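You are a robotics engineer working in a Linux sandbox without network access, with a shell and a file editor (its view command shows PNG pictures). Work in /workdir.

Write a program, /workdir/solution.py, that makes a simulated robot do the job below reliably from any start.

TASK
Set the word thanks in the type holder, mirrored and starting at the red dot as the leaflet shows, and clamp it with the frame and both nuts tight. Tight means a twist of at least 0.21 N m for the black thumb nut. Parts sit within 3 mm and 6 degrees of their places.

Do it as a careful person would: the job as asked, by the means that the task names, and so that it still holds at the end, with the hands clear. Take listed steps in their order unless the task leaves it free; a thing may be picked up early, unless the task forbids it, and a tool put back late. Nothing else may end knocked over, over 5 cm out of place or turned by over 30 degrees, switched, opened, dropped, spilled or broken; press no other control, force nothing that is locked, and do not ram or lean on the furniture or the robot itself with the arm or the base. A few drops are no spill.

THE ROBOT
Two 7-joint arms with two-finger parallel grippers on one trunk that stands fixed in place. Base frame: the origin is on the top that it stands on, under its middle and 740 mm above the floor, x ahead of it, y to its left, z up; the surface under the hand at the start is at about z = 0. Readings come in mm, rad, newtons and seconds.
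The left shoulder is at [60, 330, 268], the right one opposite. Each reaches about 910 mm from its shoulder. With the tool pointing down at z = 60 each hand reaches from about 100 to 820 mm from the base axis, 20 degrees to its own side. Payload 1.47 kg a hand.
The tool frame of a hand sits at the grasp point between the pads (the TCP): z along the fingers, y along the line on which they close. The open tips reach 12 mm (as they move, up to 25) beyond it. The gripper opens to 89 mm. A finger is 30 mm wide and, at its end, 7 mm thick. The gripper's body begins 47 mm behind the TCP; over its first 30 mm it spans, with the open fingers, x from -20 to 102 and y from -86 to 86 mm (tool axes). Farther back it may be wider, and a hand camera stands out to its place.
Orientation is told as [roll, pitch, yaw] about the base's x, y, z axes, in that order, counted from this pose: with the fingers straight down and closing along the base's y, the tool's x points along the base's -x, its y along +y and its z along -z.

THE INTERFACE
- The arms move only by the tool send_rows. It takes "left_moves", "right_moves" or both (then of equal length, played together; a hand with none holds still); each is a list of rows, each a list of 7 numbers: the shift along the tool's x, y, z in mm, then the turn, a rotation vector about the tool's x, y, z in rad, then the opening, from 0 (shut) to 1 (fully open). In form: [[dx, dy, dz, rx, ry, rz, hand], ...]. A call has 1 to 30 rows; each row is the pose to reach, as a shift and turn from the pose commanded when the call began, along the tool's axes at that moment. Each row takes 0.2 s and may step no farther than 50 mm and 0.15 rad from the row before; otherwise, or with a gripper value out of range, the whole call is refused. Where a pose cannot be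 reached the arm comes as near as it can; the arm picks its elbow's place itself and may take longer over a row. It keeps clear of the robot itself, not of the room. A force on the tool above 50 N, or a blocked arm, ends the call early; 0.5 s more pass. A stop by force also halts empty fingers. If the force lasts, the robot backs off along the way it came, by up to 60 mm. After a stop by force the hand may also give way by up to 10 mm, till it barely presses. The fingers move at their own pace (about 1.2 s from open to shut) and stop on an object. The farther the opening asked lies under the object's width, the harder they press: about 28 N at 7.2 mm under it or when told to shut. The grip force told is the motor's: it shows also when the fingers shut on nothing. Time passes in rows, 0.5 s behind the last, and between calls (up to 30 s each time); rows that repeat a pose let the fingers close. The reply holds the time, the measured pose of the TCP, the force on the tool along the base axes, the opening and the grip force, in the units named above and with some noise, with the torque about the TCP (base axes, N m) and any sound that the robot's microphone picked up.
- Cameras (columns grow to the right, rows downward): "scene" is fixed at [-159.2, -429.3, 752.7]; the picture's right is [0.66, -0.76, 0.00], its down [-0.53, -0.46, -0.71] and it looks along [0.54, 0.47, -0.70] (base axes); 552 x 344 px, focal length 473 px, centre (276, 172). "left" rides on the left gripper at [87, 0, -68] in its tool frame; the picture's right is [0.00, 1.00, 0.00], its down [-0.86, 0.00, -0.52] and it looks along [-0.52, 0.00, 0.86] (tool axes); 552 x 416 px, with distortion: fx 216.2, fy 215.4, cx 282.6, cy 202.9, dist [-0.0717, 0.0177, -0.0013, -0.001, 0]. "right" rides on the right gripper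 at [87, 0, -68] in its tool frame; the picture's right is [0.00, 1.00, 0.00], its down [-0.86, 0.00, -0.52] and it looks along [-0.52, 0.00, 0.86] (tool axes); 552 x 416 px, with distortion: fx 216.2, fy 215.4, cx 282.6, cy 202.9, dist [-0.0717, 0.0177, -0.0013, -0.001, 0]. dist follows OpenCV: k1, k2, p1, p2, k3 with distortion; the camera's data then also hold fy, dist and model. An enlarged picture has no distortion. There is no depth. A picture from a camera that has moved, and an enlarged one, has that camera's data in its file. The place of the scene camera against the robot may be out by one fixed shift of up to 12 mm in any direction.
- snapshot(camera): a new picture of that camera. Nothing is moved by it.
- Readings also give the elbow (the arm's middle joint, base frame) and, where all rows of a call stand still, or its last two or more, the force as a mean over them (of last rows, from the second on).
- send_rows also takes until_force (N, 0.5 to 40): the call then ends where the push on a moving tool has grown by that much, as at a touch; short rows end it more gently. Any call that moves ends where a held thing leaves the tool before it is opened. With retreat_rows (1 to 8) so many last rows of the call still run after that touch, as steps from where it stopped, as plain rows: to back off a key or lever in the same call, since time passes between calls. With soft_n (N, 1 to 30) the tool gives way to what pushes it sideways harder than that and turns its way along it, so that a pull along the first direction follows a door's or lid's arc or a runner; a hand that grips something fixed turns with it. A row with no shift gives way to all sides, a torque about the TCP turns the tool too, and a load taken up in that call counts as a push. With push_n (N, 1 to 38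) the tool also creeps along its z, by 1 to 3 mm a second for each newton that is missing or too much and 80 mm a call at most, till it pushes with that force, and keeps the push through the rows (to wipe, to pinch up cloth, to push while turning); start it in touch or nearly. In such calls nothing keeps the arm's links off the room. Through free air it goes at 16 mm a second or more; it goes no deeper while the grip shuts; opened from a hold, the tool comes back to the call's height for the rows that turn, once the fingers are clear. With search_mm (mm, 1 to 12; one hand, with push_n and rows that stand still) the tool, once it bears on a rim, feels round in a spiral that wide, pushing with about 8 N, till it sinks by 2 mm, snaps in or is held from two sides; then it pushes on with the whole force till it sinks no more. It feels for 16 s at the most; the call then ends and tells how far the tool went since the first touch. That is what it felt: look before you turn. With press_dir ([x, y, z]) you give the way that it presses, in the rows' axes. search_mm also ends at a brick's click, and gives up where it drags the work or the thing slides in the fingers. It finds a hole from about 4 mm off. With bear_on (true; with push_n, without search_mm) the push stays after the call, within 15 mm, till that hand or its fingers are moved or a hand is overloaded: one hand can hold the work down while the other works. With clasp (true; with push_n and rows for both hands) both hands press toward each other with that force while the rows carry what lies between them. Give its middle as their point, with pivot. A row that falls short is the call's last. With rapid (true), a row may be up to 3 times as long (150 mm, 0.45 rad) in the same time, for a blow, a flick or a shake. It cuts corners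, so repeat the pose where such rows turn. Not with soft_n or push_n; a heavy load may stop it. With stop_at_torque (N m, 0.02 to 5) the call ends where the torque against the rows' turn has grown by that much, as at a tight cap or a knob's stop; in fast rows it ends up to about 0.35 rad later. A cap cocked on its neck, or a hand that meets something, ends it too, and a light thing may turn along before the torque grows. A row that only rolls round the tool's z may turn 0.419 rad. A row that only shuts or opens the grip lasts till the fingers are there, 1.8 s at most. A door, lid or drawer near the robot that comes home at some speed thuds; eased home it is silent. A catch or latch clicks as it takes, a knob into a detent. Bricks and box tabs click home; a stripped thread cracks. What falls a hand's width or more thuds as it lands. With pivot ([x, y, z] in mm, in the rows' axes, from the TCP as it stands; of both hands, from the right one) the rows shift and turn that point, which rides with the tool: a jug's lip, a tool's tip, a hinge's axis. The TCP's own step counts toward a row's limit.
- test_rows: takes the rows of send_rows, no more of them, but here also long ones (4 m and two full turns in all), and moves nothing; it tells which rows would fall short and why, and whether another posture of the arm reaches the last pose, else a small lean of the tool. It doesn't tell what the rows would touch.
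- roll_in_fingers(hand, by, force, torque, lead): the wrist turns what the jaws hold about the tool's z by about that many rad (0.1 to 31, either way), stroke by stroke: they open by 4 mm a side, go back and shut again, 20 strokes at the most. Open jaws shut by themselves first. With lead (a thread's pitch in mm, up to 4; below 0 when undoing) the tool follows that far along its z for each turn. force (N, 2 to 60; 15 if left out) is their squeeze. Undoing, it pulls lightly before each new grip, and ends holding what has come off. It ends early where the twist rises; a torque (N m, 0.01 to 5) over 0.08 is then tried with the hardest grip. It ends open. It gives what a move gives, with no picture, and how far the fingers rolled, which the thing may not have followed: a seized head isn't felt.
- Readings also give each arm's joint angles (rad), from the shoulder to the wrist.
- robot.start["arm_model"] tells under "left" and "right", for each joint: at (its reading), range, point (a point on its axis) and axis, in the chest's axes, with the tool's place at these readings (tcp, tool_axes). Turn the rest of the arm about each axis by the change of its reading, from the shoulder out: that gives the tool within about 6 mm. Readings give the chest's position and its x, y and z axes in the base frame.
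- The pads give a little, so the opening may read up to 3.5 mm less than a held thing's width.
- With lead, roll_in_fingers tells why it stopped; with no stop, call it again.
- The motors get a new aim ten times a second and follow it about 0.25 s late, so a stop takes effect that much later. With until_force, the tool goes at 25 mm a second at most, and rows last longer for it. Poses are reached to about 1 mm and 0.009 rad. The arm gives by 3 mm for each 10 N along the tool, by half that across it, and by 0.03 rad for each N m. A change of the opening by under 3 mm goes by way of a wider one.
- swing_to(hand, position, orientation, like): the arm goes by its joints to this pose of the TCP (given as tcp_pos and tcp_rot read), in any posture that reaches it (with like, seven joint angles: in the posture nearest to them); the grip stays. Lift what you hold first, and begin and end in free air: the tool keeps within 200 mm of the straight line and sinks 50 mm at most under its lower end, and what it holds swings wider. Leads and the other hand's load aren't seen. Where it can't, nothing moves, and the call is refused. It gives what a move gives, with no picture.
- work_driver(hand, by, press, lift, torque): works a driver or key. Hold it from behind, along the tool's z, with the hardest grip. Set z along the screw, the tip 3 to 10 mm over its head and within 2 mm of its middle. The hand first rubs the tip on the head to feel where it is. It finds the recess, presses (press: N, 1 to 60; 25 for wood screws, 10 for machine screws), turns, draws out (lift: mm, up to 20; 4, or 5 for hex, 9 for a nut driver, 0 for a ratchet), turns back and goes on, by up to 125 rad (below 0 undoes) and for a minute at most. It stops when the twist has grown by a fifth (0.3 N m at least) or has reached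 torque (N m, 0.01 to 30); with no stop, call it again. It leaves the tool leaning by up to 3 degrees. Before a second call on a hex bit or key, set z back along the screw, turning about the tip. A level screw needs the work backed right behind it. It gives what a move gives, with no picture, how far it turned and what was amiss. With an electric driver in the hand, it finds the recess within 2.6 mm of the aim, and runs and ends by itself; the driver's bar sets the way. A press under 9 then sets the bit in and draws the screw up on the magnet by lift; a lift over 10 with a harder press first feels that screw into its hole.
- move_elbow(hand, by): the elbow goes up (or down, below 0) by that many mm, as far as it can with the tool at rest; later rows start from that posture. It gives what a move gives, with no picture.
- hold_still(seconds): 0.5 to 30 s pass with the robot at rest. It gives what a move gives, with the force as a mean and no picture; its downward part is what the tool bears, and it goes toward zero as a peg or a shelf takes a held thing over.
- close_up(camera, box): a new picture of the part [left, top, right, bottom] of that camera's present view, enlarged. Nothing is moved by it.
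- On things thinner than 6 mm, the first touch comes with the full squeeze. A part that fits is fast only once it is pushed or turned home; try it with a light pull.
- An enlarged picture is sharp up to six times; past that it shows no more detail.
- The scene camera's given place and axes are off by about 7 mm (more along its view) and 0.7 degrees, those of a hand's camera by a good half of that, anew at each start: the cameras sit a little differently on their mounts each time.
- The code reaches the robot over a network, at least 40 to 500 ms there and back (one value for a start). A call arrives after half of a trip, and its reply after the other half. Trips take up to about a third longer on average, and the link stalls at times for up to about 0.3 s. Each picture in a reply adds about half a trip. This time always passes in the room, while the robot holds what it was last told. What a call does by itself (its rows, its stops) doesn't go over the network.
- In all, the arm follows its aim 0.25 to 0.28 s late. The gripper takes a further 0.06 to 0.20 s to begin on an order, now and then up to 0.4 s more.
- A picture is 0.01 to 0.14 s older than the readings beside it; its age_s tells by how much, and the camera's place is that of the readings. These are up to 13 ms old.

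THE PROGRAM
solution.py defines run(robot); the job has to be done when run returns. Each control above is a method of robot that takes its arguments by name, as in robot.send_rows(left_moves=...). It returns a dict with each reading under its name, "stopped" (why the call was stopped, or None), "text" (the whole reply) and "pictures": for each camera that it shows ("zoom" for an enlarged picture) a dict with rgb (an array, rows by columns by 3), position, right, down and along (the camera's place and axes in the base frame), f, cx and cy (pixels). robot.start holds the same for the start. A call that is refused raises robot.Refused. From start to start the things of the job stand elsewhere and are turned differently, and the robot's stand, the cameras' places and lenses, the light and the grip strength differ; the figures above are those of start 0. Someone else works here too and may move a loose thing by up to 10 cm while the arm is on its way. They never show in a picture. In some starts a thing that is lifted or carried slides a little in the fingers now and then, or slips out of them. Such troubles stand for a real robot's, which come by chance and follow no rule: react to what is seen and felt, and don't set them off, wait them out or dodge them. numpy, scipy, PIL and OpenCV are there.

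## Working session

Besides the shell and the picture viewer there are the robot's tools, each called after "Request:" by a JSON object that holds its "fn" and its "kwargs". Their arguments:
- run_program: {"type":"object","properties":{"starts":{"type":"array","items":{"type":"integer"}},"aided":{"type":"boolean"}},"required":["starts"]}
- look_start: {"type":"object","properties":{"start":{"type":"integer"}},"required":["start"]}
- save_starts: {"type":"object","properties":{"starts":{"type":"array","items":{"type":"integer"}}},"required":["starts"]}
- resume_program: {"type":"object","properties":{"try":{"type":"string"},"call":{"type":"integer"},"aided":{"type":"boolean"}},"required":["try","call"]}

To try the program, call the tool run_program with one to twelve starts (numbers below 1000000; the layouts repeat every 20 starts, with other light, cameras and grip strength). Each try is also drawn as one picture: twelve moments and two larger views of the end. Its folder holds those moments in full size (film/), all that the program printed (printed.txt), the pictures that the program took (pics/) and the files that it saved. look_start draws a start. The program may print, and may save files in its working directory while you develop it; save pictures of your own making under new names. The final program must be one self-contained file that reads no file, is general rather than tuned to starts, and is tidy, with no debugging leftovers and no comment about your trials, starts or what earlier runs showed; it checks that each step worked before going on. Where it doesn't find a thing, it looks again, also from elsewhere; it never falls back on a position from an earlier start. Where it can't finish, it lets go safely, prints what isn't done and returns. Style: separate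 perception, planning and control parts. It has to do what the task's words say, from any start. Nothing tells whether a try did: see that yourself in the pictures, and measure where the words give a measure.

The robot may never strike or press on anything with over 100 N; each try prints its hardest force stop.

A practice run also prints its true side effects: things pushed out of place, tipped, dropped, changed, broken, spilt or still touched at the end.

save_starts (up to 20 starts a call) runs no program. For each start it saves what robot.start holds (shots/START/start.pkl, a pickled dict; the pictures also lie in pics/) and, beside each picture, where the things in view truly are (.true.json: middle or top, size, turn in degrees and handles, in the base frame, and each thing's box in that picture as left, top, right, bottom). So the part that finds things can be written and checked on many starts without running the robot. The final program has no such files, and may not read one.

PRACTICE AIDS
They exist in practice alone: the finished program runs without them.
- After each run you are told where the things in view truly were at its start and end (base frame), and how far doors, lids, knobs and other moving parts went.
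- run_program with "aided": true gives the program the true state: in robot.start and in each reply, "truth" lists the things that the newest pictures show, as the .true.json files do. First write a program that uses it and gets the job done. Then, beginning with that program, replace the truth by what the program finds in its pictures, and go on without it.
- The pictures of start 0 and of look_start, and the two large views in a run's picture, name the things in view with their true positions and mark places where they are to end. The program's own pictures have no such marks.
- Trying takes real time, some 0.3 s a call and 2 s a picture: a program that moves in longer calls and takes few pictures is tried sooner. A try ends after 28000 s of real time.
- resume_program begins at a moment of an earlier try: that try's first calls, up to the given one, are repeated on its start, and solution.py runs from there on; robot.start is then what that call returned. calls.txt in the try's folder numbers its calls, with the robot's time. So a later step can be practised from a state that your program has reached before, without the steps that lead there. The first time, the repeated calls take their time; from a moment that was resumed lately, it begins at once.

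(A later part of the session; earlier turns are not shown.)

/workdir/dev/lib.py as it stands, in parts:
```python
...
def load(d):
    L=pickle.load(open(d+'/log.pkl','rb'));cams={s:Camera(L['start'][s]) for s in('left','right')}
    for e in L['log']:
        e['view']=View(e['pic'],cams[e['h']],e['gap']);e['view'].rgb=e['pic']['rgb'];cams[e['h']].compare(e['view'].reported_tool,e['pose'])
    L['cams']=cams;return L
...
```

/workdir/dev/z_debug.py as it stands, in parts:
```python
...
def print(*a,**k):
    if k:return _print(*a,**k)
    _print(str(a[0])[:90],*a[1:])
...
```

```bash
cd /workdir && cat src/f_hand.py src/g_job.py
```

```text
# ======================================================================================
# Control: one hand
# ======================================================================================

class Hand:
    """Moves one arm by rows, keeps track of its commanded pose and takes its pictures."""

    MOST_ROWS = 30

    def __init__(self, robot, side):
        start = robot.start
        self.robot, self.side, self.reading = robot, side, start
        self.arm = Arm(start["arm_model"][side], rigid(np.transpose(start["chest axes"]), start["chest position"]))
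        self.sign = float(np.sign(self.arm.shoulder[1]))
        self.camera = Camera(start["pictures"][side])
        self.aim, self.opening, self.settled = self.pose, self.gap, False
        self.load = None  # the held part, in the tool's frame
        self.source = None  # the pose at which that part was taken

    def value(self, name):
        return self.reading[f"{self.side}_{name}"]

    @property
    def pose(self):
        return rigid(Rotation.from_euler("xyz", self.value("tcp_rot")).as_matrix(), self.value("tcp_pos")) @ DOWN

    @property
    def gap(self):
        return self.value("finger_gap")

    @property
    def twist(self):
        """The torque (N m) with which the tool turns what it holds about its z."""
        return -float(self.pose[:3, 2] @ self.value("wrist_torque"))

    @property
    def joints(self):
        return np.array(self.value("joint angles"))

    @property
    def bodies(self):
        """The hand and its load, in the tool's frame."""
        return [Part(hand_shape(round(self.gap)), np.eye(4))] + [self.load] * bool(self.load)

    def note(self, reply, aim):
        """Takes in the reply to a move; tells why the move ended early, or None."""
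        self.reading, self.settled = reply, False
        reason = reply["stopped"] or ("out of reach" if "out of reach" in reply["text"] else None)
        self.aim = self.pose if reason else aim
        return reason

    def insist(self, reason):
        if reason:
            raise Setback(f"the {self.side} hand's move ended early ({reason})")

    def send(self, poses, **options):
        """Plays one row for each pose; tells why that ended early, or None."""
        share = float(np.clip(self.opening / FULL_GAP, 0, 1))
        for first in range(0, len(poses), self.MOST_ROWS):
            batch = poses[first:first + self.MOST_ROWS]
            rows = [[*to_step(inverse(self.aim) @ pose).tolist(), share] for pose in batch]
            reason = self.note(self.robot.send_rows(**{f"{self.side}_moves": rows}, **options), batch[-1])
            if reason:
                return reason
        return None

    def swing(self, goal, joints):
        """Goes by the joints to a pose, in the given posture."""
        orientation = Rotation.from_matrix((goal @ DOWN)[:3, :3]).as_euler("xyz")
        self.insist(self.note(self.robot.swing_to(hand=self.side, position=goal[:3, 3].tolist(),
                                                  orientation=orientation.tolist(), like=joints.tolist()), goal))

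    def paced(self, goal, stride):
        """Evenly spaced poses on the way to a goal, a stride (mm and degrees) apart at most."""
        steps = int(max(np.array(apart(self.aim, goal)) / (stride, min(8, stride)))) + 1
        return [between(self.aim, goal, (step + 1) / steps) for step in range(steps)]

    def move(self, goal, stride=30.0):
        if not near(self.aim, goal, 0.05, 0.05):
            self.insist(self.send(self.paced(goal, stride)))

    def feel(self, goal, force, stride=2.0):
        """Moves gently toward a goal; tells whether a touch ended that early."""
        return self.send(self.paced(goal, stride), until_force=force) is not None

    def search(self, force, radius):
        """Presses along the tool and feels round until the load sinks in."""
        self.send([self.aim] * 10, push_n=force, search_mm=radius)
        self.aim = self.pose

    def screw(self, degrees, torque, stride):
        """Turns the tool along a thread; tells whether the twist has reached the torque."""
        goal = self.aim @ turn("z", degrees) @ shift(z=THREAD_PITCH * degrees / 360)
        reason = self.send(self.paced(goal, stride), stop_at_torque=torque - min(0.0, self.twist))
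        if reason and "torque" not in reason:
            self.insist(reason)
        return bool(reason)

    def trim(self, goal, tolerance=0.4, lever=30.0):
        """Corrects the command until the measured pose is the goal."""
        for _ in range(5):
            self.rest()
            error = to_step(inverse(self.pose) @ goal)
            if max(length(error[:2]), abs(error[2]) / 2, lever * abs(error[5])) < tolerance:
                break
            self.move(self.aim @ from_step(0.8 * error))

    def set_gap(self, gap):
        if abs(self.opening - gap) > 2.5:
            self.opening = gap
            self.send([self.aim])

    def rest(self):
        if not self.settled:
            self.reading, self.settled = self.robot.hold_still(seconds=0.5), True

    def view(self, box):
        reply = self.robot.close_up(camera=self.side, box=box)
        view = View(reply["pictures"]["zoom"], self.camera, self.gap)
        self.camera.compare(view.reported_tool, self.pose)
        return view

    def look(self, points, margin):
        """An enlarged picture round the points."""
        self.rest()
        return self.view(self.camera.box(self.pose, points, margin))

    def overview(self):
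        self.rest()
        return self.view([0, 0, *map(int, self.camera.size)])


# ======================================================================================
# Control: the job
# ======================================================================================

SQUEEZE = 12.0  # how much narrower than a part the fingers are told to close
SNUG_TWIST = 0.12  # N m; tells that a nut has come down on the frame
TIGHT_TWISTS = (0.35, 0.3, 0.26, 0.24)  # N m; the lower ones are for fingers that slip before the first
MOST_SETBACKS = 8
LOOKOUTS = [(300, 170, 180, 10), (290, 160, 90, 0), (270, 170, 10, 10), (290, 200, 250, 10)]  # x, y, yaw, pitch


def height_over(tool, hand):
    """How far a hand stands back from a tool pose, along the tool."""
    return -(inverse(tool) @ hand.pose)[2, 3]


class Job:
    """Looks, moves and checks, step by step."""

    def __init__(self, robot):
        self.robot = robot
        self.hands = [Hand(robot, side) for side in ("left", "right")]
        self.scene = Scene([hand.arm.shoulder for hand in self.hands])
        self.planner = Planner(self.scene, self.hands)
        self.lookouts = itertools.cycle(LOOKOUTS)
        self.tight = []  # the seats whose nuts are tight

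    # ---- getting about ----

    def travel(self, hand, goal):
        refused = []
        while True:
            (start, _), *stops = self.planner.route(hand, goal, refused)
            hand.move(start, stride=20)
            try:
                for pose, joints in stops:
                    hand.swing(pose, joints)
            except self.robot.Refused:
                refused.append(pose)
            else:
                return hand.move(goal, stride=15)

    def park(self, hand):
        place = self.planner.parking(hand)
        if not near(hand.aim, place, 10, 10):
            self.travel(hand, place)

    def make_room_for(self, hand):
        self.park(self.planner.other(hand))

    # ---- looking ----

    def prepare(self):
        """Brings the hands over the table and finds each camera's place on its hand."""
        for hand in sorted(self.hands, key=lambda hand: hand.sign * hand.aim[1, 3]):
            hand.move(rigid(hand.aim[:3, :3], (280, hand.sign * 170, 300)))
        for hand in self.hands:
            self.travel(hand, shift(280, hand.sign * 170, 300) @ turn("z", hand.sign * 90) @ DOWN)
            views = []
            for gap in (TYPE_DEPTH, FULL_GAP):
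                hand.set_gap(gap)
                views.append(hand.look(moved(hand.pose, finger_outline(gap).edges[:, :3]), 10))
            calibrate(views)

    def survey(self):
        """Looks over the whole table with both hands and notes where everything is."""
        scene = self.scene
        x, y, yaw, pitch = next(self.lookouts)
        for hand in sorted(self.hands, key=lambda hand: hand.sign * hand.aim[1, 3]):
            self.travel(hand, shift(x, hand.sign * y, 300) @ turn("z", hand.sign * yaw) @ turn("y", pitch) @ DOWN)
            hand.set_gap(FULL_GAP)
        views = [hand.overview() for hand in self.hands]
        if not scene.board:
            quality, board = find_board(views)
            if quality < LIKELY:
                raise Setback("the board was not found")
            scene.board = board
        scene.loose = []
        self.find_holder(views)
        self.check_next_seat()
        if FRAME_SEAT not in scene.seated:
            self.find_frame(views)
        for own_side in (True, False):
            for hand, view in zip(self.hands, views):
                self.find_small_things(hand, view, lambda place: (hand.sign * place[1] > 0) == own_side)

    def find_holder(self, overviews):
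        """Finds the holder. Its ends are told apart by the red dot or, once known, by its last pose."""
        scene, known = self.scene, self.scene.holder
        for hand in self.hands if known else ():
            with suppress(Setback):
                return self.measure_holder(hand)
        first_yaw = heading(known.pose) @ turn("z", -90) if known else np.eye(4)
        for rough in spot_bars(overviews, known.shape if known else HOLDER, shift(z=BOARD_TOP) @ first_yaw)[:3]:
            views = [hand.look(rough.corners, 15) for hand in self.hands]
            quality, holder = max((settle_holder([view], rough, scene.board) for view in views), key=itemgetter(0))
            ends = turned_about(holder, (0, 180))
            redness = [max(dot_redness(view, end) for view in views) for end in ends]
            if quality > LIKELY and (known or abs(redness[0] - redness[1]) > 0.12):
                scene.holder = holder if known else ends[np.argmax(redness)]
                return None
        raise Setback("the holder with its red dot was not found")

    def check_next_seat(self):
        """Notes a part that has reached its seat in spite of a setback."""
        seat = next((seat for seat in SEATS if seat not in self.scene.seated), None)
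        if seat and any(self.sees_seated(hand, seat) for hand in self.hands):
            self.check_next_seat()

    def find_frame(self, overviews):
        for level in (RAIL_TOP, BOARD_TOP):
            rough = spot_bars(overviews, FRAME, shift(z=level))[0]
            for hand in sorted(self.hands, key=lambda hand: length(hand.aim[:3, 3] - rough.middle)):
                if self.inspect(hand, rough):
                    return

    def find_small_things(self, hand, overview, wanted):
        """Takes a close look at each wanted spot that no known thing explains."""
        scene = self.scene
        for place in filter(wanted, spot_small_things(overview, scene.fixtures + scene.things())[:16]):
            if scene.unaccounted() and overview.shows(place[None], scene.things(), 4)[0]:
                view = hand.look(place[None], 42)
                quality, part = identify([view], place, scene.board, scene.unaccounted(), scene.things())
                if quality > LIKELY and all(length(part.middle - other.middle) > 15 for other in scene.loose):
                    scene.loose.append(part)

    def inspect(self, hand, part):
        """Looks at the place of a loose part; gives what is there now, or None."""
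        scene = self.scene
        scene.forget(part)
        view = hand.look(part.corners, 18)
        if part.shape is FRAME:
            guesses = [guess.carried(shift(z=rise)) for guess in turned_about(part, range(-3, 4)) for rise in (-5, 0, 5)]
            quality, seen = best_match([view], guesses, 12, scene.things())
            seen = grounded(seen, view.eye, [scene.board, *scene.fixtures])
        else:
            quality, seen = identify([view], part.middle, scene.board, scene.unaccounted(), scene.things())
        if quality < LIKELY:
            return None
        twins = turned_about(seen, (0, 180)) if tilt(seen.pose) > UPRIGHT and seen.shape is not NUT else seen.twins()
        scene.loose.append(most_like(part.pose, twins))
        return scene.loose[-1]

    def sees(self, hand, part):
        """Whether a loose part is in its place."""
        views, others = [hand.look(part.corners, 10)], self.scene.things(part)
        seen = fit(part, views, others=others)
        return score(seen, views, others) > 0.8 * LIKELY and length(seen.middle - part.middle) < 6

    def find(self, shape):
        """A loose part of a shape; else a fallen type, which may turn out to be it."""
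        for _ in range(5):
            parts = [part for part in self.scene.loose if part.shape is shape]
            if shape in TYPES.values() and not parts:
                parts = [part for part in self.scene.loose if part.shape in TYPES.values() and tilt(part.pose) > UPRIGHT]
            if parts:
                return min(parts, key=lambda part: tilt(part.pose))
            self.survey()
        raise Setback(f"the {shape.name} was not found")

    def measure_holder(self, hand):
        scene = self.scene
        view = hand.look(scene.holder.corners, 8)
        others = scene.loose + ([hand.load.carried(view.tool)] if hand.load else [])
        quality, holder = settle_holder([view], scene.holder, scene.board, others)
        if quality < LIKELY:
            raise Setback("the holder is no longer where it was")
        scene.holder = holder

    def measure_load(self, hand):
        """Finds how the held part sits in the fingers now."""
        view = hand.look(hand.load.carried(hand.pose).corners, 8)
        pads = shift(z=15)
        slips = [pads @ turn("y", roll * 22 / hand.load.shape.radius) @ shift(z=sag) @ inverse(pads)
                 for roll in (-16, -8, 0, 8, 16) for sag in (0, 4, 8)]
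        between_pads = np.r_[FREE[:3], np.where(abs(hand.load.pose[1, :3]) > 0.9, FREE[3:], 0.003)]
        guesses = [hand.load.carried(view.tool @ slip) for slip in slips]
        found = [best_of([fit(hand.load.carried(view.tool), [view], spread=between_pads)], [view]),
                 best_match([view], guesses, 8, spread=between_pads)]
        quality, part = max(found, key=lambda pair: pair[0] - abs(moved(inverse(view.tool), pair[1].middle)[1]) / 10)
        if quality < LIKELY:
            raise Setback(f"the {part.shape.name} does not sit in the fingers as it should")
        hand.load = most_like(hand.load.pose, part.carried(inverse(view.tool)).twins())

    def sees_seated(self, hand, seat, rises=None):
        """Looks whether a part sits in its seat, or one of the rises above it, and notes that."""
        scene = self.scene
        scene.fill(seat, None)
        if rises is None:
            rises = np.linspace(0, THREAD_LENGTH, 3) if seat.shape is NUT else (0,)
        places = [seat.carried(scene.holder.pose @ shift(z=rise)) for rise in rises]
        view = hand.look(places[0].corners, 12)
        turns = range(-15, 15, 5) if seat.shape is NUT else (0,)
        found = [best_match([view], turned_about(place, turns), 3, [scene.holder], SAME_LEVEL) for place in places]
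        miss, quality, part = min(((length(part.middle - place.middle), quality, part)
                                   for place, (quality, part) in zip(places, found)), key=lambda entry: entry[0])
        if quality > LIKELY and miss < 2.8:
            scene.fill(seat, places[0] if seat.shape is FRAME else part)
        return seat in scene.seated

    # ---- taking and setting down ----

    def fetch(self, seat):
        """Gets the part for a seat into a hand, held so that it can be seated; gives the hand."""
        for _ in range(10):
            part = self.find(seat.shape)
            move = self.planner.next_move(part, seat)
            hand = move.hand
            self.planner.failures.append((hand, part.pose @ move.grip.tool))
            self.make_room_for(hand)
            hand.set_gap(move.grip.width + FINGER_PLAY)
            self.travel(hand, part.pose @ move.grip.tool @ shift(z=-STAND_OFF))
            seen = self.inspect(hand, part)
            ready = (seen and abs(seen.shape.corners - part.shape.corners).max() < 1 and near(seen.pose, part.pose, 6, 10)
                     and (seen.shape is part.shape or move.goal is not None)
                     and self.planner.grip_cost(hand, seen.pose, move.grip, seen) < np.inf)
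            if ready:
                self.pick(hand, seen, move.grip)
            self.planner.failures.pop()
            if ready and move.goal is None:
                return hand
            if ready:
                self.set_down(hand, move.goal)
        raise Setback(f"the {seat.shape.name} could not be taken")

    def reach_in(self, hand, goal, part=None):
        """Brings the open fingers round a part, after a last look whether it is still there."""
        hand.move(goal @ shift(z=-28), stride=15)
        hand.trim(goal @ shift(z=-28), 1.0)
        if part and not self.sees(hand, part):
            raise Setback(f"the {part.shape.name} is no longer where it was")
        if hand.feel(hand.aim @ shift(z=28), 8, stride=4):
            raise Setback("the fingers met something on their way")
        hand.trim(goal, 0.8)

    def pick(self, hand, part, grip):
        self.reach_in(hand, part.pose @ grip.tool, part)
        hand.set_gap(grip.width - SQUEEZE)
        if not -4.5 < hand.gap - grip.width < 2:
            hand.set_gap(hand.gap + FINGER_PLAY)
            raise Setback(f"the fingers missed the {part.shape.name}")
        self.scene.forget(part)
        hand.load = max(Part(part.shape, inverse(grip.tool)).twins(), key=lambda twin: abs(twin.pose[1, 1]))
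        hand.source = hand.load.carried(hand.pose).pose
        hand.move(self.planner.lift(hand), stride=10)

    def release(self, hand):
        """Opens the fingers and backs off; gives the part as it was left."""
        part, hand.load = hand.load.carried(hand.pose), None
        hand.set_gap(hand.gap + FINGER_PLAY + 2)
        hand.move(hand.aim @ shift(z=-STAND_OFF), stride=15)
        return part

    def set_down(self, hand, goal):
        self.travel(hand, shift(z=50) @ goal @ inverse(hand.load.pose))
        with suppress(Setback):
            self.measure_load(hand)
        tool = goal @ inverse(hand.load.pose)
        hand.move(shift(z=25) @ tool, stride=12)
        if not hand.feel(shift(z=4) @ tool, 6, stride=4):
            hand.feel(shift(z=-1.5) @ tool, 4, stride=1)
        self.inspect(hand, self.release(hand))

    def let_go(self, hand):
        """Sets down whatever a hand still holds and draws the hand back."""
        hand.rest()
        if hand.gap < hand.opening + 3:
            hand.load = None
        if hand.aim[2, 3] < 100:
            hand.move(hand.aim @ shift(z=-45), stride=8)
        if hand.load:
            grip = Grip(inverse(hand.load.pose), hand.gap)
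            self.set_down(hand, [*self.planner.set_downs(hand, hand.load.shape, grip, np.eye(4)), hand.source][0])

    # ---- seating ----

    def hover(self, hand, seat, offset):
        """Holds the load at an offset from its seat and measures it and the holder there.
        Gives the tool pose for any offset from the seat, along the holder's axes."""
        def tool_for(x=0.0, y=0.0, z=0.0):
            return self.scene.holder.pose @ shift(x, y, z) @ twin.pose @ inverse(hand.load.pose)

        cost, twin = self.planner.seating(hand, Grip(inverse(hand.load.pose), hand.gap), seat.carried(shift(z=2)))
        twin = most_like(twin.pose, seat.twins())
        if cost == np.inf:
            raise Setback(f"the {seat.shape.name} cannot be seated as it is held")
        self.travel(hand, tool_for(*offset))
        self.measure_load(hand)
        self.measure_holder(hand)
        return tool_for

    def seat_letter(self, hand, seat):
        """Lowers the type into the pocket a little off the row, then slides it up to it."""
        packed, over_wall = (POCKET_LENGTH - ROW_LENGTH) / 2, WALL_TOP - PLATE_TOP + 3
        for _ in range(4):
            tool_for = self.hover(hand, seat, (-3.5, 0, LETTER_HEIGHT + 10))
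            hand.move(tool_for(-3.5, 0, LETTER_HEIGHT + 4), stride=10)
            if not hand.feel(tool_for(-3.5, 0, over_wall), 6, stride=4):
                hand.feel(tool_for(-0.3, 0, over_wall), 6)
                hand.trim(tool_for(-0.3, 0, over_wall), 0.9)
                hand.feel(tool_for(-0.3, 0, -1) @ inverse(tool_for(-0.3, 0, over_wall)) @ hand.aim, 8, stride=1.5)
                hand.rest()
                if height_over(tool_for(), hand) < 2.2:
                    hand.feel(tool_for(packed + 0.8), 6, stride=0.7)
                    hand.move(tool_for(packed - 0.2))
                    return self.release(hand)
            hand.move(hand.aim @ shift(z=-15), stride=10)
        raise Setback(f"the {seat.shape.name} does not go into the holder")

    def seat_frame(self, hand, seat):
        """Lowers the frame's window over the letters and its holes over the studs."""
        over_letters = PLATE_TOP + LETTER_HEIGHT - BOSS_TOP + 2
        for _ in range(6):
            tool_for = self.hover(hand, seat, (0, 0, over_letters + 8))
            hand.move(tool_for(z=over_letters), stride=4)
            hand.trim(tool_for(z=over_letters), 0.7, lever=STUD_X)
            hand.feel(tool_for(z=-1) @ inverse(tool_for(z=over_letters)) @ hand.aim, 7, stride=1.2)
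            hand.rest()
            if height_over(tool_for(), hand) < 2.5:
                return self.release(hand)
            hand.move(tool_for(z=over_letters), stride=4)
        raise Setback("the frame does not go over the letters")

    def seat_nut(self, hand, seat):
        """Feels the nut onto its stud and slides it down to the thread."""
        for _ in range(4):
            tool_for = self.hover(hand, seat, (0, 0, NUT_HEIGHT + 18))
            hand.move(tool_for(z=NUT_HEIGHT + 2), stride=5)
            hand.trim(tool_for(z=NUT_HEIGHT + 2), 0.8)
            hand.feel(hand.aim @ shift(z=NUT_HEIGHT + 2.5 - THREAD_LENGTH), 6, stride=1)
            if height_over(tool_for(z=THREAD_LENGTH), hand) > 3:
                hand.search(8, 3)
            if height_over(tool_for(z=THREAD_LENGTH), hand) < 3:
                return self.release(hand)
            hand.move(hand.aim @ shift(z=-12), stride=5)
        raise Setback("the nut does not go onto its stud")

    def fill(self, seat):
        hand = self.fetch(seat)
        {FRAME: self.seat_frame, NUT: self.seat_nut}.get(seat.shape, self.seat_letter)(hand, seat)
        if not self.sees_seated(hand, seat):
            raise Setback(f"the {seat.shape.name} does not sit in its place")

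    def tighten(self, seat):
        """Runs a nut down stroke by stroke with a light grip, then twists it tight with the hardest."""
        scene = self.scene
        nut = Part(NUT, rigid(scene.seated[seat].pose[:3, :3], seat.pose[:3, 3]))
        hand, start, degrees = self.planner.strokes(nut.carried(scene.holder.pose))
        self.make_room_for(hand)
        hand.set_gap(NUT_FLATS + FINGER_PLAY)
        self.travel(hand, start @ shift(z=-STAND_OFF))
        on_holder = inverse(scene.holder.pose) @ start
        self.measure_holder(hand)
        start = scene.holder.pose @ on_holder
        self.reach_in(hand, start)

        def stroke(gap, degrees, torque, stride):
            hand.move(start)
            hand.set_gap(gap)
            if abs(hand.gap - NUT_FLATS) > 2.5:
                raise Setback("the fingers missed the nut")
            reached = hand.screw(degrees, torque, stride)
            hand.set_gap(NUT_FLATS + FINGER_PLAY - 2)
            return reached

        strokes = range(int(1.5 * THREAD_LENGTH / THREAD_PITCH * 360 / degrees))
        tight = any(any(stroke(NUT_FLATS - 4.5, degrees, SNUG_TWIST, 8) for _ in strokes) and stroke(0, 34, torque, 1.2)
                    for torque in TIGHT_TWISTS)
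        hand.move(hand.aim @ shift(z=-STAND_OFF), stride=15)
        scene.fill(seat, nut.carried(scene.holder.pose))
        self.measure_holder(hand)
        if not (tight and self.sees_seated(hand, seat, rises=(0,))):
            raise Setback("the nut has not come down tight")
        self.tight.append(seat)

    def work(self):
        for hand in self.hands:
            self.let_go(hand)
        if not self.scene.board:
            self.prepare()
        self.survey()
        for seat in SEATS:
            if seat not in self.scene.seated:
                self.fill(seat)
            if seat in NUT_SEATS and seat not in self.tight:
                self.tighten(seat)

    def withdraw(self):
        for hand in self.hands:
            with suppress(Setback, self.robot.Refused):
                self.let_go(hand)
                if self.scene.board:
                    self.park(hand)

    def undone(self):
        return ([f"the {seat.shape.name} is not in its place" for seat in SEATS if seat not in self.scene.seated]
                + ["a nut is not tight" for seat in NUT_SEATS if seat not in self.tight])


def run(robot):
    job = Job(robot)
    setbacks = Counter()  # for each stage of the job
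    while job.undone() and setbacks[len(job.undone())] < MOST_SETBACKS:
        try:
            job.work()
        except (Setback, robot.Refused) as setback:
            print(f"Setback: {setback}.")
            setbacks[len(job.undone())] += 1
    job.withdraw()
    print("Not done: " + "; ".join(job.undone()) + "." if job.undone() else "The word is set and clamped.")
```

```bash
cd /workdir && cat dev/x_probe.py dev/z_debug.py dev/sim.py dev/lib.py dev/build.sh dev/lg.sh dev/sum.py dev/ed.py; nproc; free -g
```

```text
def run(robot):
    import pickle
    job=Job(robot);rng=np.random.default_rng(int(abs(robot.start['left_tcp_pos'][0])*10));out=[]
    for hand in sorted(job.hands, key=lambda hand: hand.sign * hand.aim[1, 3]):
        hand.move(rigid(hand.aim[:3, :3], (280, hand.sign * 170, 300)))
    job.scene.board=Part(BOARD,shift(370,-10))
    def go(h,p):h.swing(p,h.arm.solve(p))
    for h in job.hands:h.set_gap(34)
    for h in job.hands:
        o=job.planner.other(h)
        go(h,round_shoulder(h,-20,260,220,180))
        for bearing in (45,15):
            go(o,round_shoulder(o,bearing,245,220,180))
            for yaw in (90,180,270):
                go(h,round_shoulder(h,-52,400,150,yaw))
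                for k in range(75):
                    kind=('other','other','other','trunk','own')[k%5]
                    c={'other':o.arm.shoulder[:2],'trunk':np.zeros(2),'own':h.arm.shoulder[:2]}[kind]
                    z=rng.uniform(40,150);t=rng.choice([0,rng.uniform(0,50)]);a=rng.uniform(0,360)
                    b=np.radians({'other':h.sign*rng.uniform(0,75),'trunk':rng.uniform(-50,50),'own':-h.sign*rng.uniform(-20,80)}[kind]);d=np.array([np.cos(b),np.sin(b)])
                    R=(turn('z',a)@turn('y',t)@turn('z',-a+rng.uniform(-45,45))@h.aim)[:3,:3]
                    p1=rigid(R,(*(c+d*310),z));p2=rigid(R,(*(c+d*60),z))
                    rows=[[*to_step(inverse(h.aim)@p).tolist(),34/89] for p in(p1,p2)]
                    try:txt=robot.test_rows(**{h.side+'_moves':rows})['text']
                    except robot.Refused as e:txt='REFUSED '+str(e)
                    out.append(dict(side=h.side,kind=kind,q0=h.joints,qo=o.joints,p0=h.aim,p1=p1,p2=p2,text=txt))
    pickle.dump((out,{k:v for k,v in robot.start.items()}),open('probe.pkl','wb'))


# ---- development instrumentation ----
import pickle as _pk, traceback as _tb, time as _time, sys as _sys
np.set_printoptions(precision=1,suppress=True,linewidth=200)
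_WH={};_F=[None];_N=[0];_J=[None];_K=[0];_TR=[None]
def _log(*a):
    if _F[0] is None:_F[0]=open('log.txt','w')
    print(*a,file=_F[0],flush=True)
def _st(p): return to_step(p)*[1,1,1,57.3,57.3,57.3]
class _R:
    def __init__(s,r): s._r=r
    def __getattr__(s,k):
        f=getattr(s._r,k)
        if k in('start','Refused'):return f
        def g(**kw):
            try:r=f(**kw)
            except s._r.Refused as e:_log(_N[0],'SETBACK refused',k,kw.get('hand'),np.array(kw.get('position',0)),str(e)[:150]);raise
            _N[0]+=1
            if r.get('truth'):
                _TR[0]=r['truth']
                for t in r['truth']:
                    c=np.array(t['centre']);old=_WH.setdefault(t['name'],[])
                    if 'left_tcp_pos' not in r or min(length(c-r[h+'_tcp_pos']) for h in('left','right') if True)<55 and max(r['left_grip_force'],r['right_grip_force'])>5:continue
                    if not any(length(c-o)<5 for o in old):
                        if old:_log(_N[0],'TRUTH',t['name'],c,'yaw',t['yaw'],'tilt',t.get('tilt'))
                        old.append(c)
            fr=_sys._getframe(1);h=fr.f_locals.get('self');sd=getattr(h,'side',kw.get('hand'));who=[]
            while fr and len(who)<4:
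                if fr.f_code.co_name[0] not in '_<' and fr.f_code.co_name not in('send','swing'):who.append(fr.f_code.co_name)
                fr=fr.f_back
            if k=='test_rows':
                if 'every row' not in r['text']:_log(_N[0],'TEST',r['text'][:300].replace('\n',' '))
            elif k!='close_up' and sd:
                extra=[l for l in r['text'].split('\n') if not l.startswith(('left_','right_','chest','clock','left joints','right joints'))]
                _log(_N[0],'%.0f'%r['clock'],'<'.join(who[:2]),sd[0],np.array(r[sd+'_tcp_pos']),'F',np.array(r[sd+'_force']),'Tz',r[sd+'_wrist_torque'][2],'gap',r[sd+'_finger_gap'],r[sd+'_grip_force'],np.array(r[sd+'_joint angles'])[[2,3,6]] if k=='swing_to' else '',' | '.join(extra).replace('the force on the tool changed by as much as was asked','touch').split('; the commanded')[0][:400])
            return r
        return g
_vi=View.__init__
def _vinit(s,p,c,g):_vi(s,p,c,g);s.rgb=p['rgb'];s.n=_N[0];s.pic={k:v for k,v in p.items() if k!='rgb'};_V.append(dict(n=s.n,pic=s.pic,gap=g,mount=c.mount,offset=c.offset))
_V=[]
View.__init__=_vinit
def _draw(view,p,text):
    im=np.ascontiguousarray(view.rgb).copy();pl,_,w=facing_edges(p,view.eye)
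    for (u,v),ww in zip(view.pixels(moved(p.pose,pl)),w):
        if abs(u)+abs(v)<1e4:cv2.circle(im,(int(u*16),int(v*16)),12,(255,0,0) if ww>.45 else (0,255,255),-1,cv2.LINE_AA,4)
    cv2.putText(im,text,(4,16),0,0.55,(255,0,0),2);return im
_IM=[]
def _wrap(name):
    f=globals()[name]
    def _g(views,*a,**k):
        _K[0]+=1;t0=_time.process_time()
        try:q,p=f(views,*a,**k)
        finally:_K[0]-=1
        if not _K[0]:
            who=_sys._getframe(1).f_code.co_name;v=views[0];H=_J[0].scene.holder
            rel=inverse(v.tool)@p.pose@DOWN if who=='measure_load' else inverse(H.pose)@p.pose if H and who not in('inspect','find_small_things') else p.pose
            tr=[t for t in _TR[0] or [] if length(np.array(t['centre'])[:2]-p.middle[:2])<12 and p.shape.name.lower() in t['name']]
            _log(_N[0],'  SEE',who,p.shape.name,'%.2f'%q,_st(rel),'tilt %.1f'%tilt(rel),'cpu %.1f'%(_time.process_time()-t0),*[('err',p.middle-t['centre']) for t in tr])
            _IM.append(dict(n=v.n,who=who,name=p.shape.name,q=q,pose=p.pose,jpg=cv2.imencode('.jpg',_draw(v,p,'%d %s %s %.2f'%(v.n,who,p.shape.name,q))[...,::-1],[1,80])[1],pic=v.pic,gap=v.gap,mount=v.camera.mount,offset=v.camera.offset))
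        return q,p
    globals()[name]=_g
for _n in('best_match','identify','settle_holder'):_wrap(_n)
_si=Setback.__init__
def _sinit(s,*a):_si(s,*a);_log(_N[0],'SETBACK',*a)
Setback.__init__=_sinit
_sc=score
def score(p,v,o=()):
    q=_sc(p,v,o);who=_sys._getframe(1).f_code.co_name
    if who=='sees':
        _log(_N[0],'  SEE',who,p.shape.name,'%.2f'%q,'moved',p.middle-_sys._getframe(1).f_locals['part'].middle);_IM.append(dict(n=v[0].n,who=who,name=p.shape.name,q=q,pose=p.pose,jpg=cv2.imencode('.jpg',_draw(v[0],p,'%d %s %s %.2f'%(v[0].n,who,p.shape.name,q))[...,::-1],[1,80])[1]))
    return q
_nm=Planner.next_move
def _next(s,part,seat):
    t0=_time.process_time();m=_nm(s,part,seat);_log(_N[0],'PLAN',part.shape.name,part.middle,m.hand.side,'cost %.2f'%m.cost,'w',m.grip.width,'weak %.2f'%m.grip.weakness,'tooltilt %.0f'%tilt(part.pose@m.grip.tool@DOWN),None if m.goal is None else (m.goal[:3,3],round(tilt(m.goal))),'cpu %.1f'%(_time.process_time()-t0));return m
Planner.next_move=_next
_ji=Job.__init__
def _jinit(s,r):_J[0]=s;_ji(s,r)
Job.__init__=_jinit
_run=run
MOST_SETBACKS=4
_print=print
def print(*a,**k):
    if k:return _print(*a,**k)
    _print(str(a[0])[:90],*a[1:])
def run(robot):
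    try:_run(_R(robot))
    except BaseException as e:_log(_tb.format_exc());print('CRASH',repr(e)[:200])
    finally:
        _log('END cpu',_time.process_time());_pk.dump(_IM,open('seen.pkl','wb'));_pk.dump(_V,open('views.pkl','wb'))
"offline planning run: sim.py [-j seed] [-v] layouts..."
from lib import *
import types,time
LAY=pickle.load(open('/workdir/dev/layouts.pkl','rb'));SH={s.name:s for s in[*TYPES.values(),NUT,FRAME,HOLDER]}
VERB='-v' in sys.argv
def setp(h,pose,joints):
    put(h,pose);h.reading[h.side+'_joint angles']=joints
def _move(h,goal,stride=0):
    j=h.joints
    for p in h.paced(goal,30):
        j=h.arm.solve(p,j)
        if j is None:raise Setback('rows out of reach')
    setp(h,goal,j);LOG.append(('move',h.side,goal,j))
def _swing(h,goal,j):setp(h,goal,j);LOG.append(('swing',h.side,goal,j))
def _gap(h,g):h.opening=g;h.reading=dict(h.reading);h.reading[h.side+'_finger_gap']=g
Hand.move=_move;Hand.swing=_swing;Hand.set_gap=_gap;LOG=[]
def make(s,seed=None):
    j=offline(s,(0,0));sc=j.scene;L=LAY[s];rng=np.random.default_rng(seed)
    J=lambda a:np.eye(4) if seed is None else shift(*rng.normal(0,a,2))
    sc.board=Part(BOARD,J(2)@L['board'])
    for n,p in L['parts']:
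        P=Part(SH[n],J(1)@p)
        if n=='holder':sc.holder=P
        else:
            sc.loose.append(P.carried(shift(z=-min(0,clearance(P,[sc.board])))))
    for h in j.hands:put(h,shift(280,h.sign*170,300)@turn('z',h.sign*90)@DOWN)
    return j
def look(j,k):
    x,y,yaw,pitch=LOOKOUTS[k]
    for hand in sorted(j.hands,key=lambda hand:hand.sign*hand.aim[1,3]):
        j.travel(hand,shift(x,hand.sign*y,300)@turn('z',hand.sign*yaw)@turn('y',pitch)@DOWN);hand.set_gap(FULL_GAP)
def simulate(j,out,resurvey=False):
    sc,pl=j.scene,j.planner
    look(j,0)
    for k,seat in enumerate(SEATS):
        if seat in sc.seated:continue
        for _ in range(9):
            part=j.find(seat.shape);t=time.process_time();m=pl.next_move(part,seat);t=time.process_time()-t;h=m.hand;n=len(LOG)
            j.make_room_for(h);h.set_gap(m.grip.width+FINGER_PLAY);tool=part.pose@m.grip.tool
            try:j.travel(h,tool@shift(z=-STAND_OFF))
            except Setback:pl.failures.append((h,tool));out.append('noway');continue
            h.move(tool);jj=h.joints;h.set_gap(m.grip.width);sc.forget(part);h.load=Part(part.shape,inverse(m.grip.tool));h.move(pl.lift(h))
            tag='%s%s%.1f'%(part.shape.name.split()[-1][0],h.side[0],m.cost)
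            if VERB:print(tag,part.middle,'w',m.grip.width,'weak %.2f'%m.grip.weakness,'tilt %.0f'%tilt(tool@DOWN),jj,'cpu %.1f'%t,None if m.goal is None else (m.goal[:3,3],round(tilt(m.goal))))
            if m.goal is None:break
            out.append(tag+'*(w%d t%d>%d %.0fs)'%(m.grip.width,round(tilt(tool@DOWN)),round(tilt(m.goal)),t))
            j.travel(h,shift(z=50)@m.goal@m.grip.tool);h.move(m.goal@m.grip.tool);sc.loose.append(j.release(h))
        else:raise Setback('endless')
        j.measure_load=j.measure_holder=lambda h:None
        tf=j.hover(h,seat,(0,0,45 if k<6 else 33));h.move(tf());h.load=h.load;part=j.release(h);sc.fill(seat,seat.carried(sc.holder.pose))
        sw=sum(l[0]=='swing' for l in LOG[n:]);out.append(tag+('~%d'%sw if sw>3 else ''))
        if seat.shape is NUT:
            h,start,deg=pl.strokes(seat.carried(sc.holder.pose));j.make_room_for(h);h.set_gap(37);j.travel(h,start@shift(z=-STAND_OFF));out.append('[%s%d]'%(h.side[0],deg))
        if resurvey:look(j,k%len(LOOKOUTS))
    for h in j.hands:j.park(h)
if __name__=='__main__':
    a=[x for x in sys.argv[1:] if x!='-v'];seed=None
    if a[0]=='-j':seed=int(a[1]);a=a[2:]
    for s in map(int,a):
        out=[];t0=time.process_time()
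        try:simulate(make(s,seed),out,seed is not None)
        except Setback as e:out.append('FAIL '+str(e))
        print(s,' '.join(out),'%.0fs'%(time.process_time()-t0),flush=True)
import glob,pickle,sys,os
for f in sorted(glob.glob('/workdir/src/*.py')): exec(compile(open(f).read(),f,'exec'))
np.set_printoptions(precision=2,suppress=True,linewidth=170)
def load(d):
    L=pickle.load(open(d+'/log.pkl','rb'));cams={s:Camera(L['start'][s]) for s in('left','right')}
    for e in L['log']:
        e['view']=View(e['pic'],cams[e['h']],e['gap']);e['view'].rgb=e['pic']['rgb'];cams[e['h']].compare(e['view'].reported_tool,e['pose'])
    L['cams']=cams;return L
def draw(view,parts=(),text='',hand=False,sc=1):
    im=np.ascontiguousarray(view.rgb if hasattr(view,'rgb') else view.colours.astype(np.uint8)).copy()
    if sc!=1:im=cv2.resize(im,None,fx=sc,fy=sc,interpolation=cv2.INTER_CUBIC)
    for k,p in enumerate(parts):
        pl,_,w=facing_edges(p,view.eye)
        for (u,v),ww in zip((view.pixels(moved(p.pose,pl))+.5)*sc-.5,w):
            if abs(u)+abs(v)<1e4:cv2.circle(im,(int(u*16),int(v*16)),14,[(255,0,0),(0,255,0),(0,0,255),(255,0,255)][k%4] if ww>.45 else (0,255,255),-1,cv2.LINE_AA,4)
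    if hand:
        for s in hand_shape(round(view.gap)).solids:
            c=moved(view.tool,s.corners)
            if (moved(inverse(view.pose),c)[:,2]>10).all():cv2.polylines(im,[cv2.convexHull(np.int32(view.pixels(c)*sc))],True,(0,255,0))
    cv2.putText(im,text,(4,16),0,0.55,(255,0,0),2);return im
def mont(ims,cols,w=460,out='/workdir/dev/m.png'):
    ims=[cv2.resize(i,(w,int(w*417/552)),interpolation=cv2.INTER_AREA) for i in ims]
    while len(ims)%cols:ims.append(ims[0]*0)
    cv2.imwrite(out,np.vstack([np.hstack(ims[k:k+cols]) for k in range(0,len(ims),cols)])[...,::-1])
DATA=sorted(glob.glob('/workdir/runs/00[89]_*'),key=lambda d:int(d.split('start')[1]))
def loadcal(d):
    L=load(d);f=d+'/mounts.pkl'
    if not os.path.exists(f):
        for s in('left','right'):calibrate([e['view'] for e in L['log'] if e['tag']=='fingers' and e['h']==s])
        pickle.dump({s:c.mount for s,c in L['cams'].items()},open(f,'wb'))
    for s,m in pickle.load(open(f,'rb')).items():L['cams'][s].mount=m
    return L
def smalls(L):
    for e in L['log']:
        if 'letter' in e['tag'] or 'nut' in e['tag']:
            v=e['view'];t=min([t for t in L['truth'] if t['name']==e['tag']],key=lambda t:length(v.pixels(np.array(t['centre']))-v.size/2))
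            if length(v.eye-t['centre'])<330:yield v,t,(NUT if 'nut' in t['name'] else TYPES[t['name'].split()[1].upper()])
def views(d):
    import types
    V=pickle.load(open(d+'/views.pkl','rb'));fs=sorted(glob.glob(d+'/pics/*zoom*.png'),key=lambda f:int(os.path.basename(f).split('_')[0]));o={}
    for v,f in zip(V,fs):
        p=dict(v['pic'],rgb=cv2.imread(f)[...,::-1]);w=View(p,types.SimpleNamespace(mount=v['mount'],offset=v['offset']),v['gap']);w.rgb=p['rgb'];o[v['n']]=w
    return o
def offline(start,board):
    "Job with fake robot, scene from truth-ish board (x,y)"
    import types
    r=types.SimpleNamespace(start=pickle.load(open('/workdir/shots/%d/start.pkl'%start,'rb')));j=Job(r);j.scene.board=Part(BOARD,shift(*board));return j
def put(hand,pose):
    hand.reading=dict(hand.reading);s=hand.side;hand.aim=pose
    hand.reading[s+'_tcp_pos']=pose[:3,3];hand.reading[s+'_tcp_rot']=Rotation.from_matrix((pose@DOWN)[:3,:3]).as_euler('xyz');hand.reading[s+'_joint angles']=hand.arm.solve(pose)
#!/bin/bash
# build.sh [extra dev files]  (no args: final build)
cd /workdir; cat src/*.py "$@" > solution.py; python3 -c "import solution" && wc -l solution.py; rm -rf __pycache__
#!/bin/bash
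# lg.sh rundir from to : log lines by call number
awk -v a=$2 -v b=$3 '$1+0>=a && $1+0<=b' /workdir/runs/$1/log.txt | grep -v " rest<" | sed 's/  */ /g; s/\[ /[/g; s/array(//g' | cut -c1-${4:-170}
import sys,glob,re,collections
# sum.py RUNPREFIX : one line per run + setbacks
for d in sorted(glob.glob('/workdir/runs/'+sys.argv[1]+'*'),key=lambda d:int(d.split('start')[1])):
    L=open(d+'/log.txt').read().split('\n');m=collections.defaultdict(list);g=0;pl=[];tw=[]
    for l in L:
        w=l.split()
        if len(w)>3 and w[1]=='SEE':
            q=float(re.search(r' (\d\.\d\d) ',l).group(1))
            if w[2] in('inspect','measure_load','measure_holder','sees'):m[w[2].split('_')[-1][:3]+':'+w[3][0]].append((q,w[0]))
        x=re.search(r'gap [\d.]+ ([\d.]+)',l)
        if x:g=max(g,float(x.group(1)))
        if ' PLAN ' in l:pl.append((w[3] if w[2]=='letter' else w[2][0])+('' if ' None ' in l else '*'))
    print(d.split('_')[-1],'grip',g,''.join(pl),' '.join('%s %.2f@%s'%(k,*min(v)) for k,v in m.items() if min(v)[0]<.7))
    for l in L:
        if 'SETBACK' in l or 'sound' in l or 'heard' in l or 'Error' in l:print('   ',re.sub(' +',' ',l)[:200])
def rep(f,a,b):
    p='/workdir/'+(f if '/' in f else 'src/'+f);s=open(p).read()
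    assert s.count(a)==1,(f,s.count(a),a[:60])
    open(p,'w').write(s.replace(a,b))
def cut(f,a,b,new):
    "replace from a up to (not including) b; b=None: to the end"
    p='/workdir/'+(f if '/' in f else 'src/'+f);s=open(p).read()
    assert s.count(a)==1,(f,s.count(a),a[:60])
    i=s.index(a);j=len(s) if b is None else s.index(b,i+1)
    open(p,'w').write(s[:i]+new+s[j:])
2
               total        used        free      shared  buff/cache   available
Mem:               3           0           3           0           0           3
Swap:              0           0           0
```

View /workdir/start0/pics/000_scene.png

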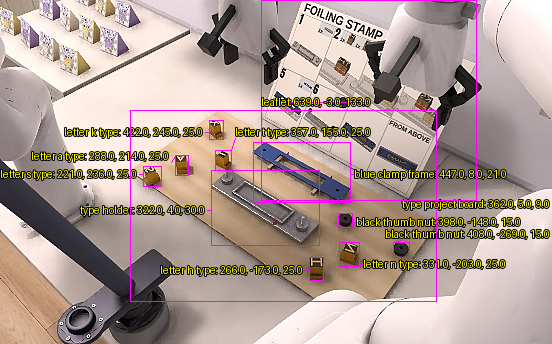

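```bash
cd /workdir/dev && cat > t.py <<'E'
from lib import *
import re,collections
for s in (0,25,1):
    out,st=pickle.load(open('/workdir/runs/022_start%d/probe.pkl'%s,'rb'))
    c=collections.Counter()
    for o in out:
        c[(o['kind'],re.sub(r'-?[\d.]+','#',o['text'])[:230])]+=1
    for k,v in sorted(c.items(),key=lambda kv:-kv[1])[:10]:print(s,v,k)
print(out[0]['text']);print(out[3]['text'])
print(st['arm_model']['left'])
E
python3 t.py
```

```text
0 224 ('other', 'right hand would fall short: row # (row #: the arm would meet the other arm; short by # mm and # rad; no clear posture reaches the last pose from here)')
0 213 ('other', 'left hand would fall short: row # (row #: the arm would meet the other arm; short by # mm and # rad; no clear posture reaches the last pose from here)')
0 79 ('trunk', 'every row is in reach')
0 59 ('own', "left hand would fall short: row # (row #: the arm would meet the robot's body; short by # mm and # rad; no clear posture reaches the last pose from here)")
0 43 ('own', "right hand would fall short: row # (row #: the arm would meet the robot's body; short by # mm and # rad; no clear posture reaches the last pose from here)")
0 37 ('other', "left hand would fall short: row # (row #: the arm would meet the robot's body; short by # mm and # rad; no clear posture reaches the last pose from here)")
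0 36 ('own', 'right hand would fall short: row # (row #: joint #, # at its end (# is at the shoulder); short by # mm and # rad; no clear posture reaches the last pose from here)')
0 31 ('trunk', "right hand would fall short: row # (row #: the arm would meet the robot's body; short by # mm and # rad; no clear posture reaches the last pose from here)")
0 28 ('trunk', "left hand would fall short: row # (row #: the arm would meet the robot's body; short by # mm and # rad; no clear posture reaches the last pose from here)")
0 25 ('other', "right hand would fall short: row # (row #: the arm would meet the robot's body; short by # mm and # rad; no clear posture reaches the last pose from here)")
25 225 ('other', 'right hand would fall short: row # (row #: the arm would meet the other arm; short by # mm and # rad; no clear posture reaches the last pose from here)')
25 213 ('other', 'left hand would fall short: row # (row #: the arm would meet the other arm; short by # mm and # rad; no clear posture reaches the last pose from here)')
25 52 ('trunk', 'every row is in reach')
25 51 ('own', "left hand would fall short: row # (row #: the arm would meet the robot's body; short by # mm and # rad; no clear posture reaches the last pose from here)")
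25 45 ('own', "right hand would fall short: row # (row #: the arm would meet the robot's body; short by # mm and # rad; no clear posture reaches the last pose from here)")
25 40 ('trunk', "right hand would fall short: row # (row #: the arm would meet the robot's body; short by # mm and # rad; no clear posture reaches the last pose from here)")
25 36 ('trunk', "left hand would fall short: row # (row #: the arm would meet the robot's body; short by # mm and # rad; no clear posture reaches the last pose from here)")
25 32 ('own', 'right hand would fall short: row # (row #: joint #, # at its end (# is at the shoulder); short by # mm and # rad; no clear posture reaches the last pose from here)')
25 30 ('own', 'left hand would fall short: row # (row #: joint #, # at its end (# is at the shoulder); short by # mm and # rad; no clear posture reaches the last pose from here)')
25 29 ('other', "left hand would fall short: row # (row #: the arm would meet the robot's body; short by # mm and # rad; no clear posture reaches the last pose from here)")
1 220 ('other', 'left hand would fall short: row # (row #: the arm would meet the other arm; short by # mm and # rad; no clear posture reaches the last pose from here)')
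1 219 ('other', 'right hand would fall short: row # (row #: the arm would meet the other arm; short by # mm and # rad; no clear posture reaches the last pose from here)')
1 60 ('trunk', 'every row is in reach')
1 54 ('own', "left hand would fall short: row # (row #: the arm would meet the robot's body; short by # mm and # rad; no clear posture reaches the last pose from here)")
1 45 ('trunk', "right hand would fall short: row # (row #: the arm would meet the robot's body; short by # mm and # rad; no clear posture reaches the last pose from here)")
1 43 ('own', "right hand would fall short: row # (row #: the arm would meet the robot's body; short by # mm and # rad; no clear posture reaches the last pose from here)")
1 38 ('own', 'right hand would fall short: row # (row #: joint #, # at its end (# is at the shoulder); short by # mm and # rad; no clear posture reaches the last pose from here)')
1 34 ('other', "right hand would fall short: row # (row #: the arm would meet the robot's body; short by # mm and # rad; no clear posture reaches the last pose from here)")
1 32 ('trunk', "left hand would fall short: row # (row #: the arm would meet the robot's body; short by # mm and # rad; no clear posture reaches the last pose from here)")
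1 28 ('other', "left hand would fall short: row # (row #: the arm would meet the robot's body; short by # mm and # rad; no clear posture reaches the last pose from here)")
left hand would fall short: row 2 (row 2: the arm would meet the other arm; short by 131.0 mm and 0.0 rad; no clear posture reaches the last pose from here)
left hand would fall short: row 2 (row 2: the arm would meet the robot's body; short by 43.0 mm and 0.0 rad; no clear posture reaches the last pose from here; it does with the tool turned by [-0.471, -0.244, 0.0] rad about the base axes)
{'at': [0.69621, -0.21921, -0.02374, 1.94814, -0.00524, 1.41267, -2.46737], 'range': [[-3.05433, 3.05433], [-2.02458, 2.05949], [-3.05433, 3.05433], [-0.05236, 3.15905], [-3.05433, 3.05433], [-1.65806, 3.10669], [-3.05433, 3.05433]], 'point': [[60.0, 330.0, 0.0], [60.0, 330.0, 0.0], [11.1, 370.9, 286.0], [51.2, 339.0, 297.4], [325.3, 120.6, 320.0], [325.3, 120.6, 320.0], [384.7, 73.2, 223.0]], 'axis': [[0.0, 0.0, -1.0], [0.6413, 0.7673, 0.0], [0.1669, -0.1395, -0.9761], [0.6233, 0.782, -0.0052], [-0.7717, 0.6162, 0.1575], [0.624, 0.7815, 0.0], [0.0, 0.0, 1.0]], 'slides': [False, False, False, False, False, False, False], 'tcp': [384.7, 73.2, 73.2], 'tool_axes': [[-1.0, -0.0004, 0.0], [-0.0004, 1.0, 0.0], [0.0, 0.0, -1.0]]}
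```

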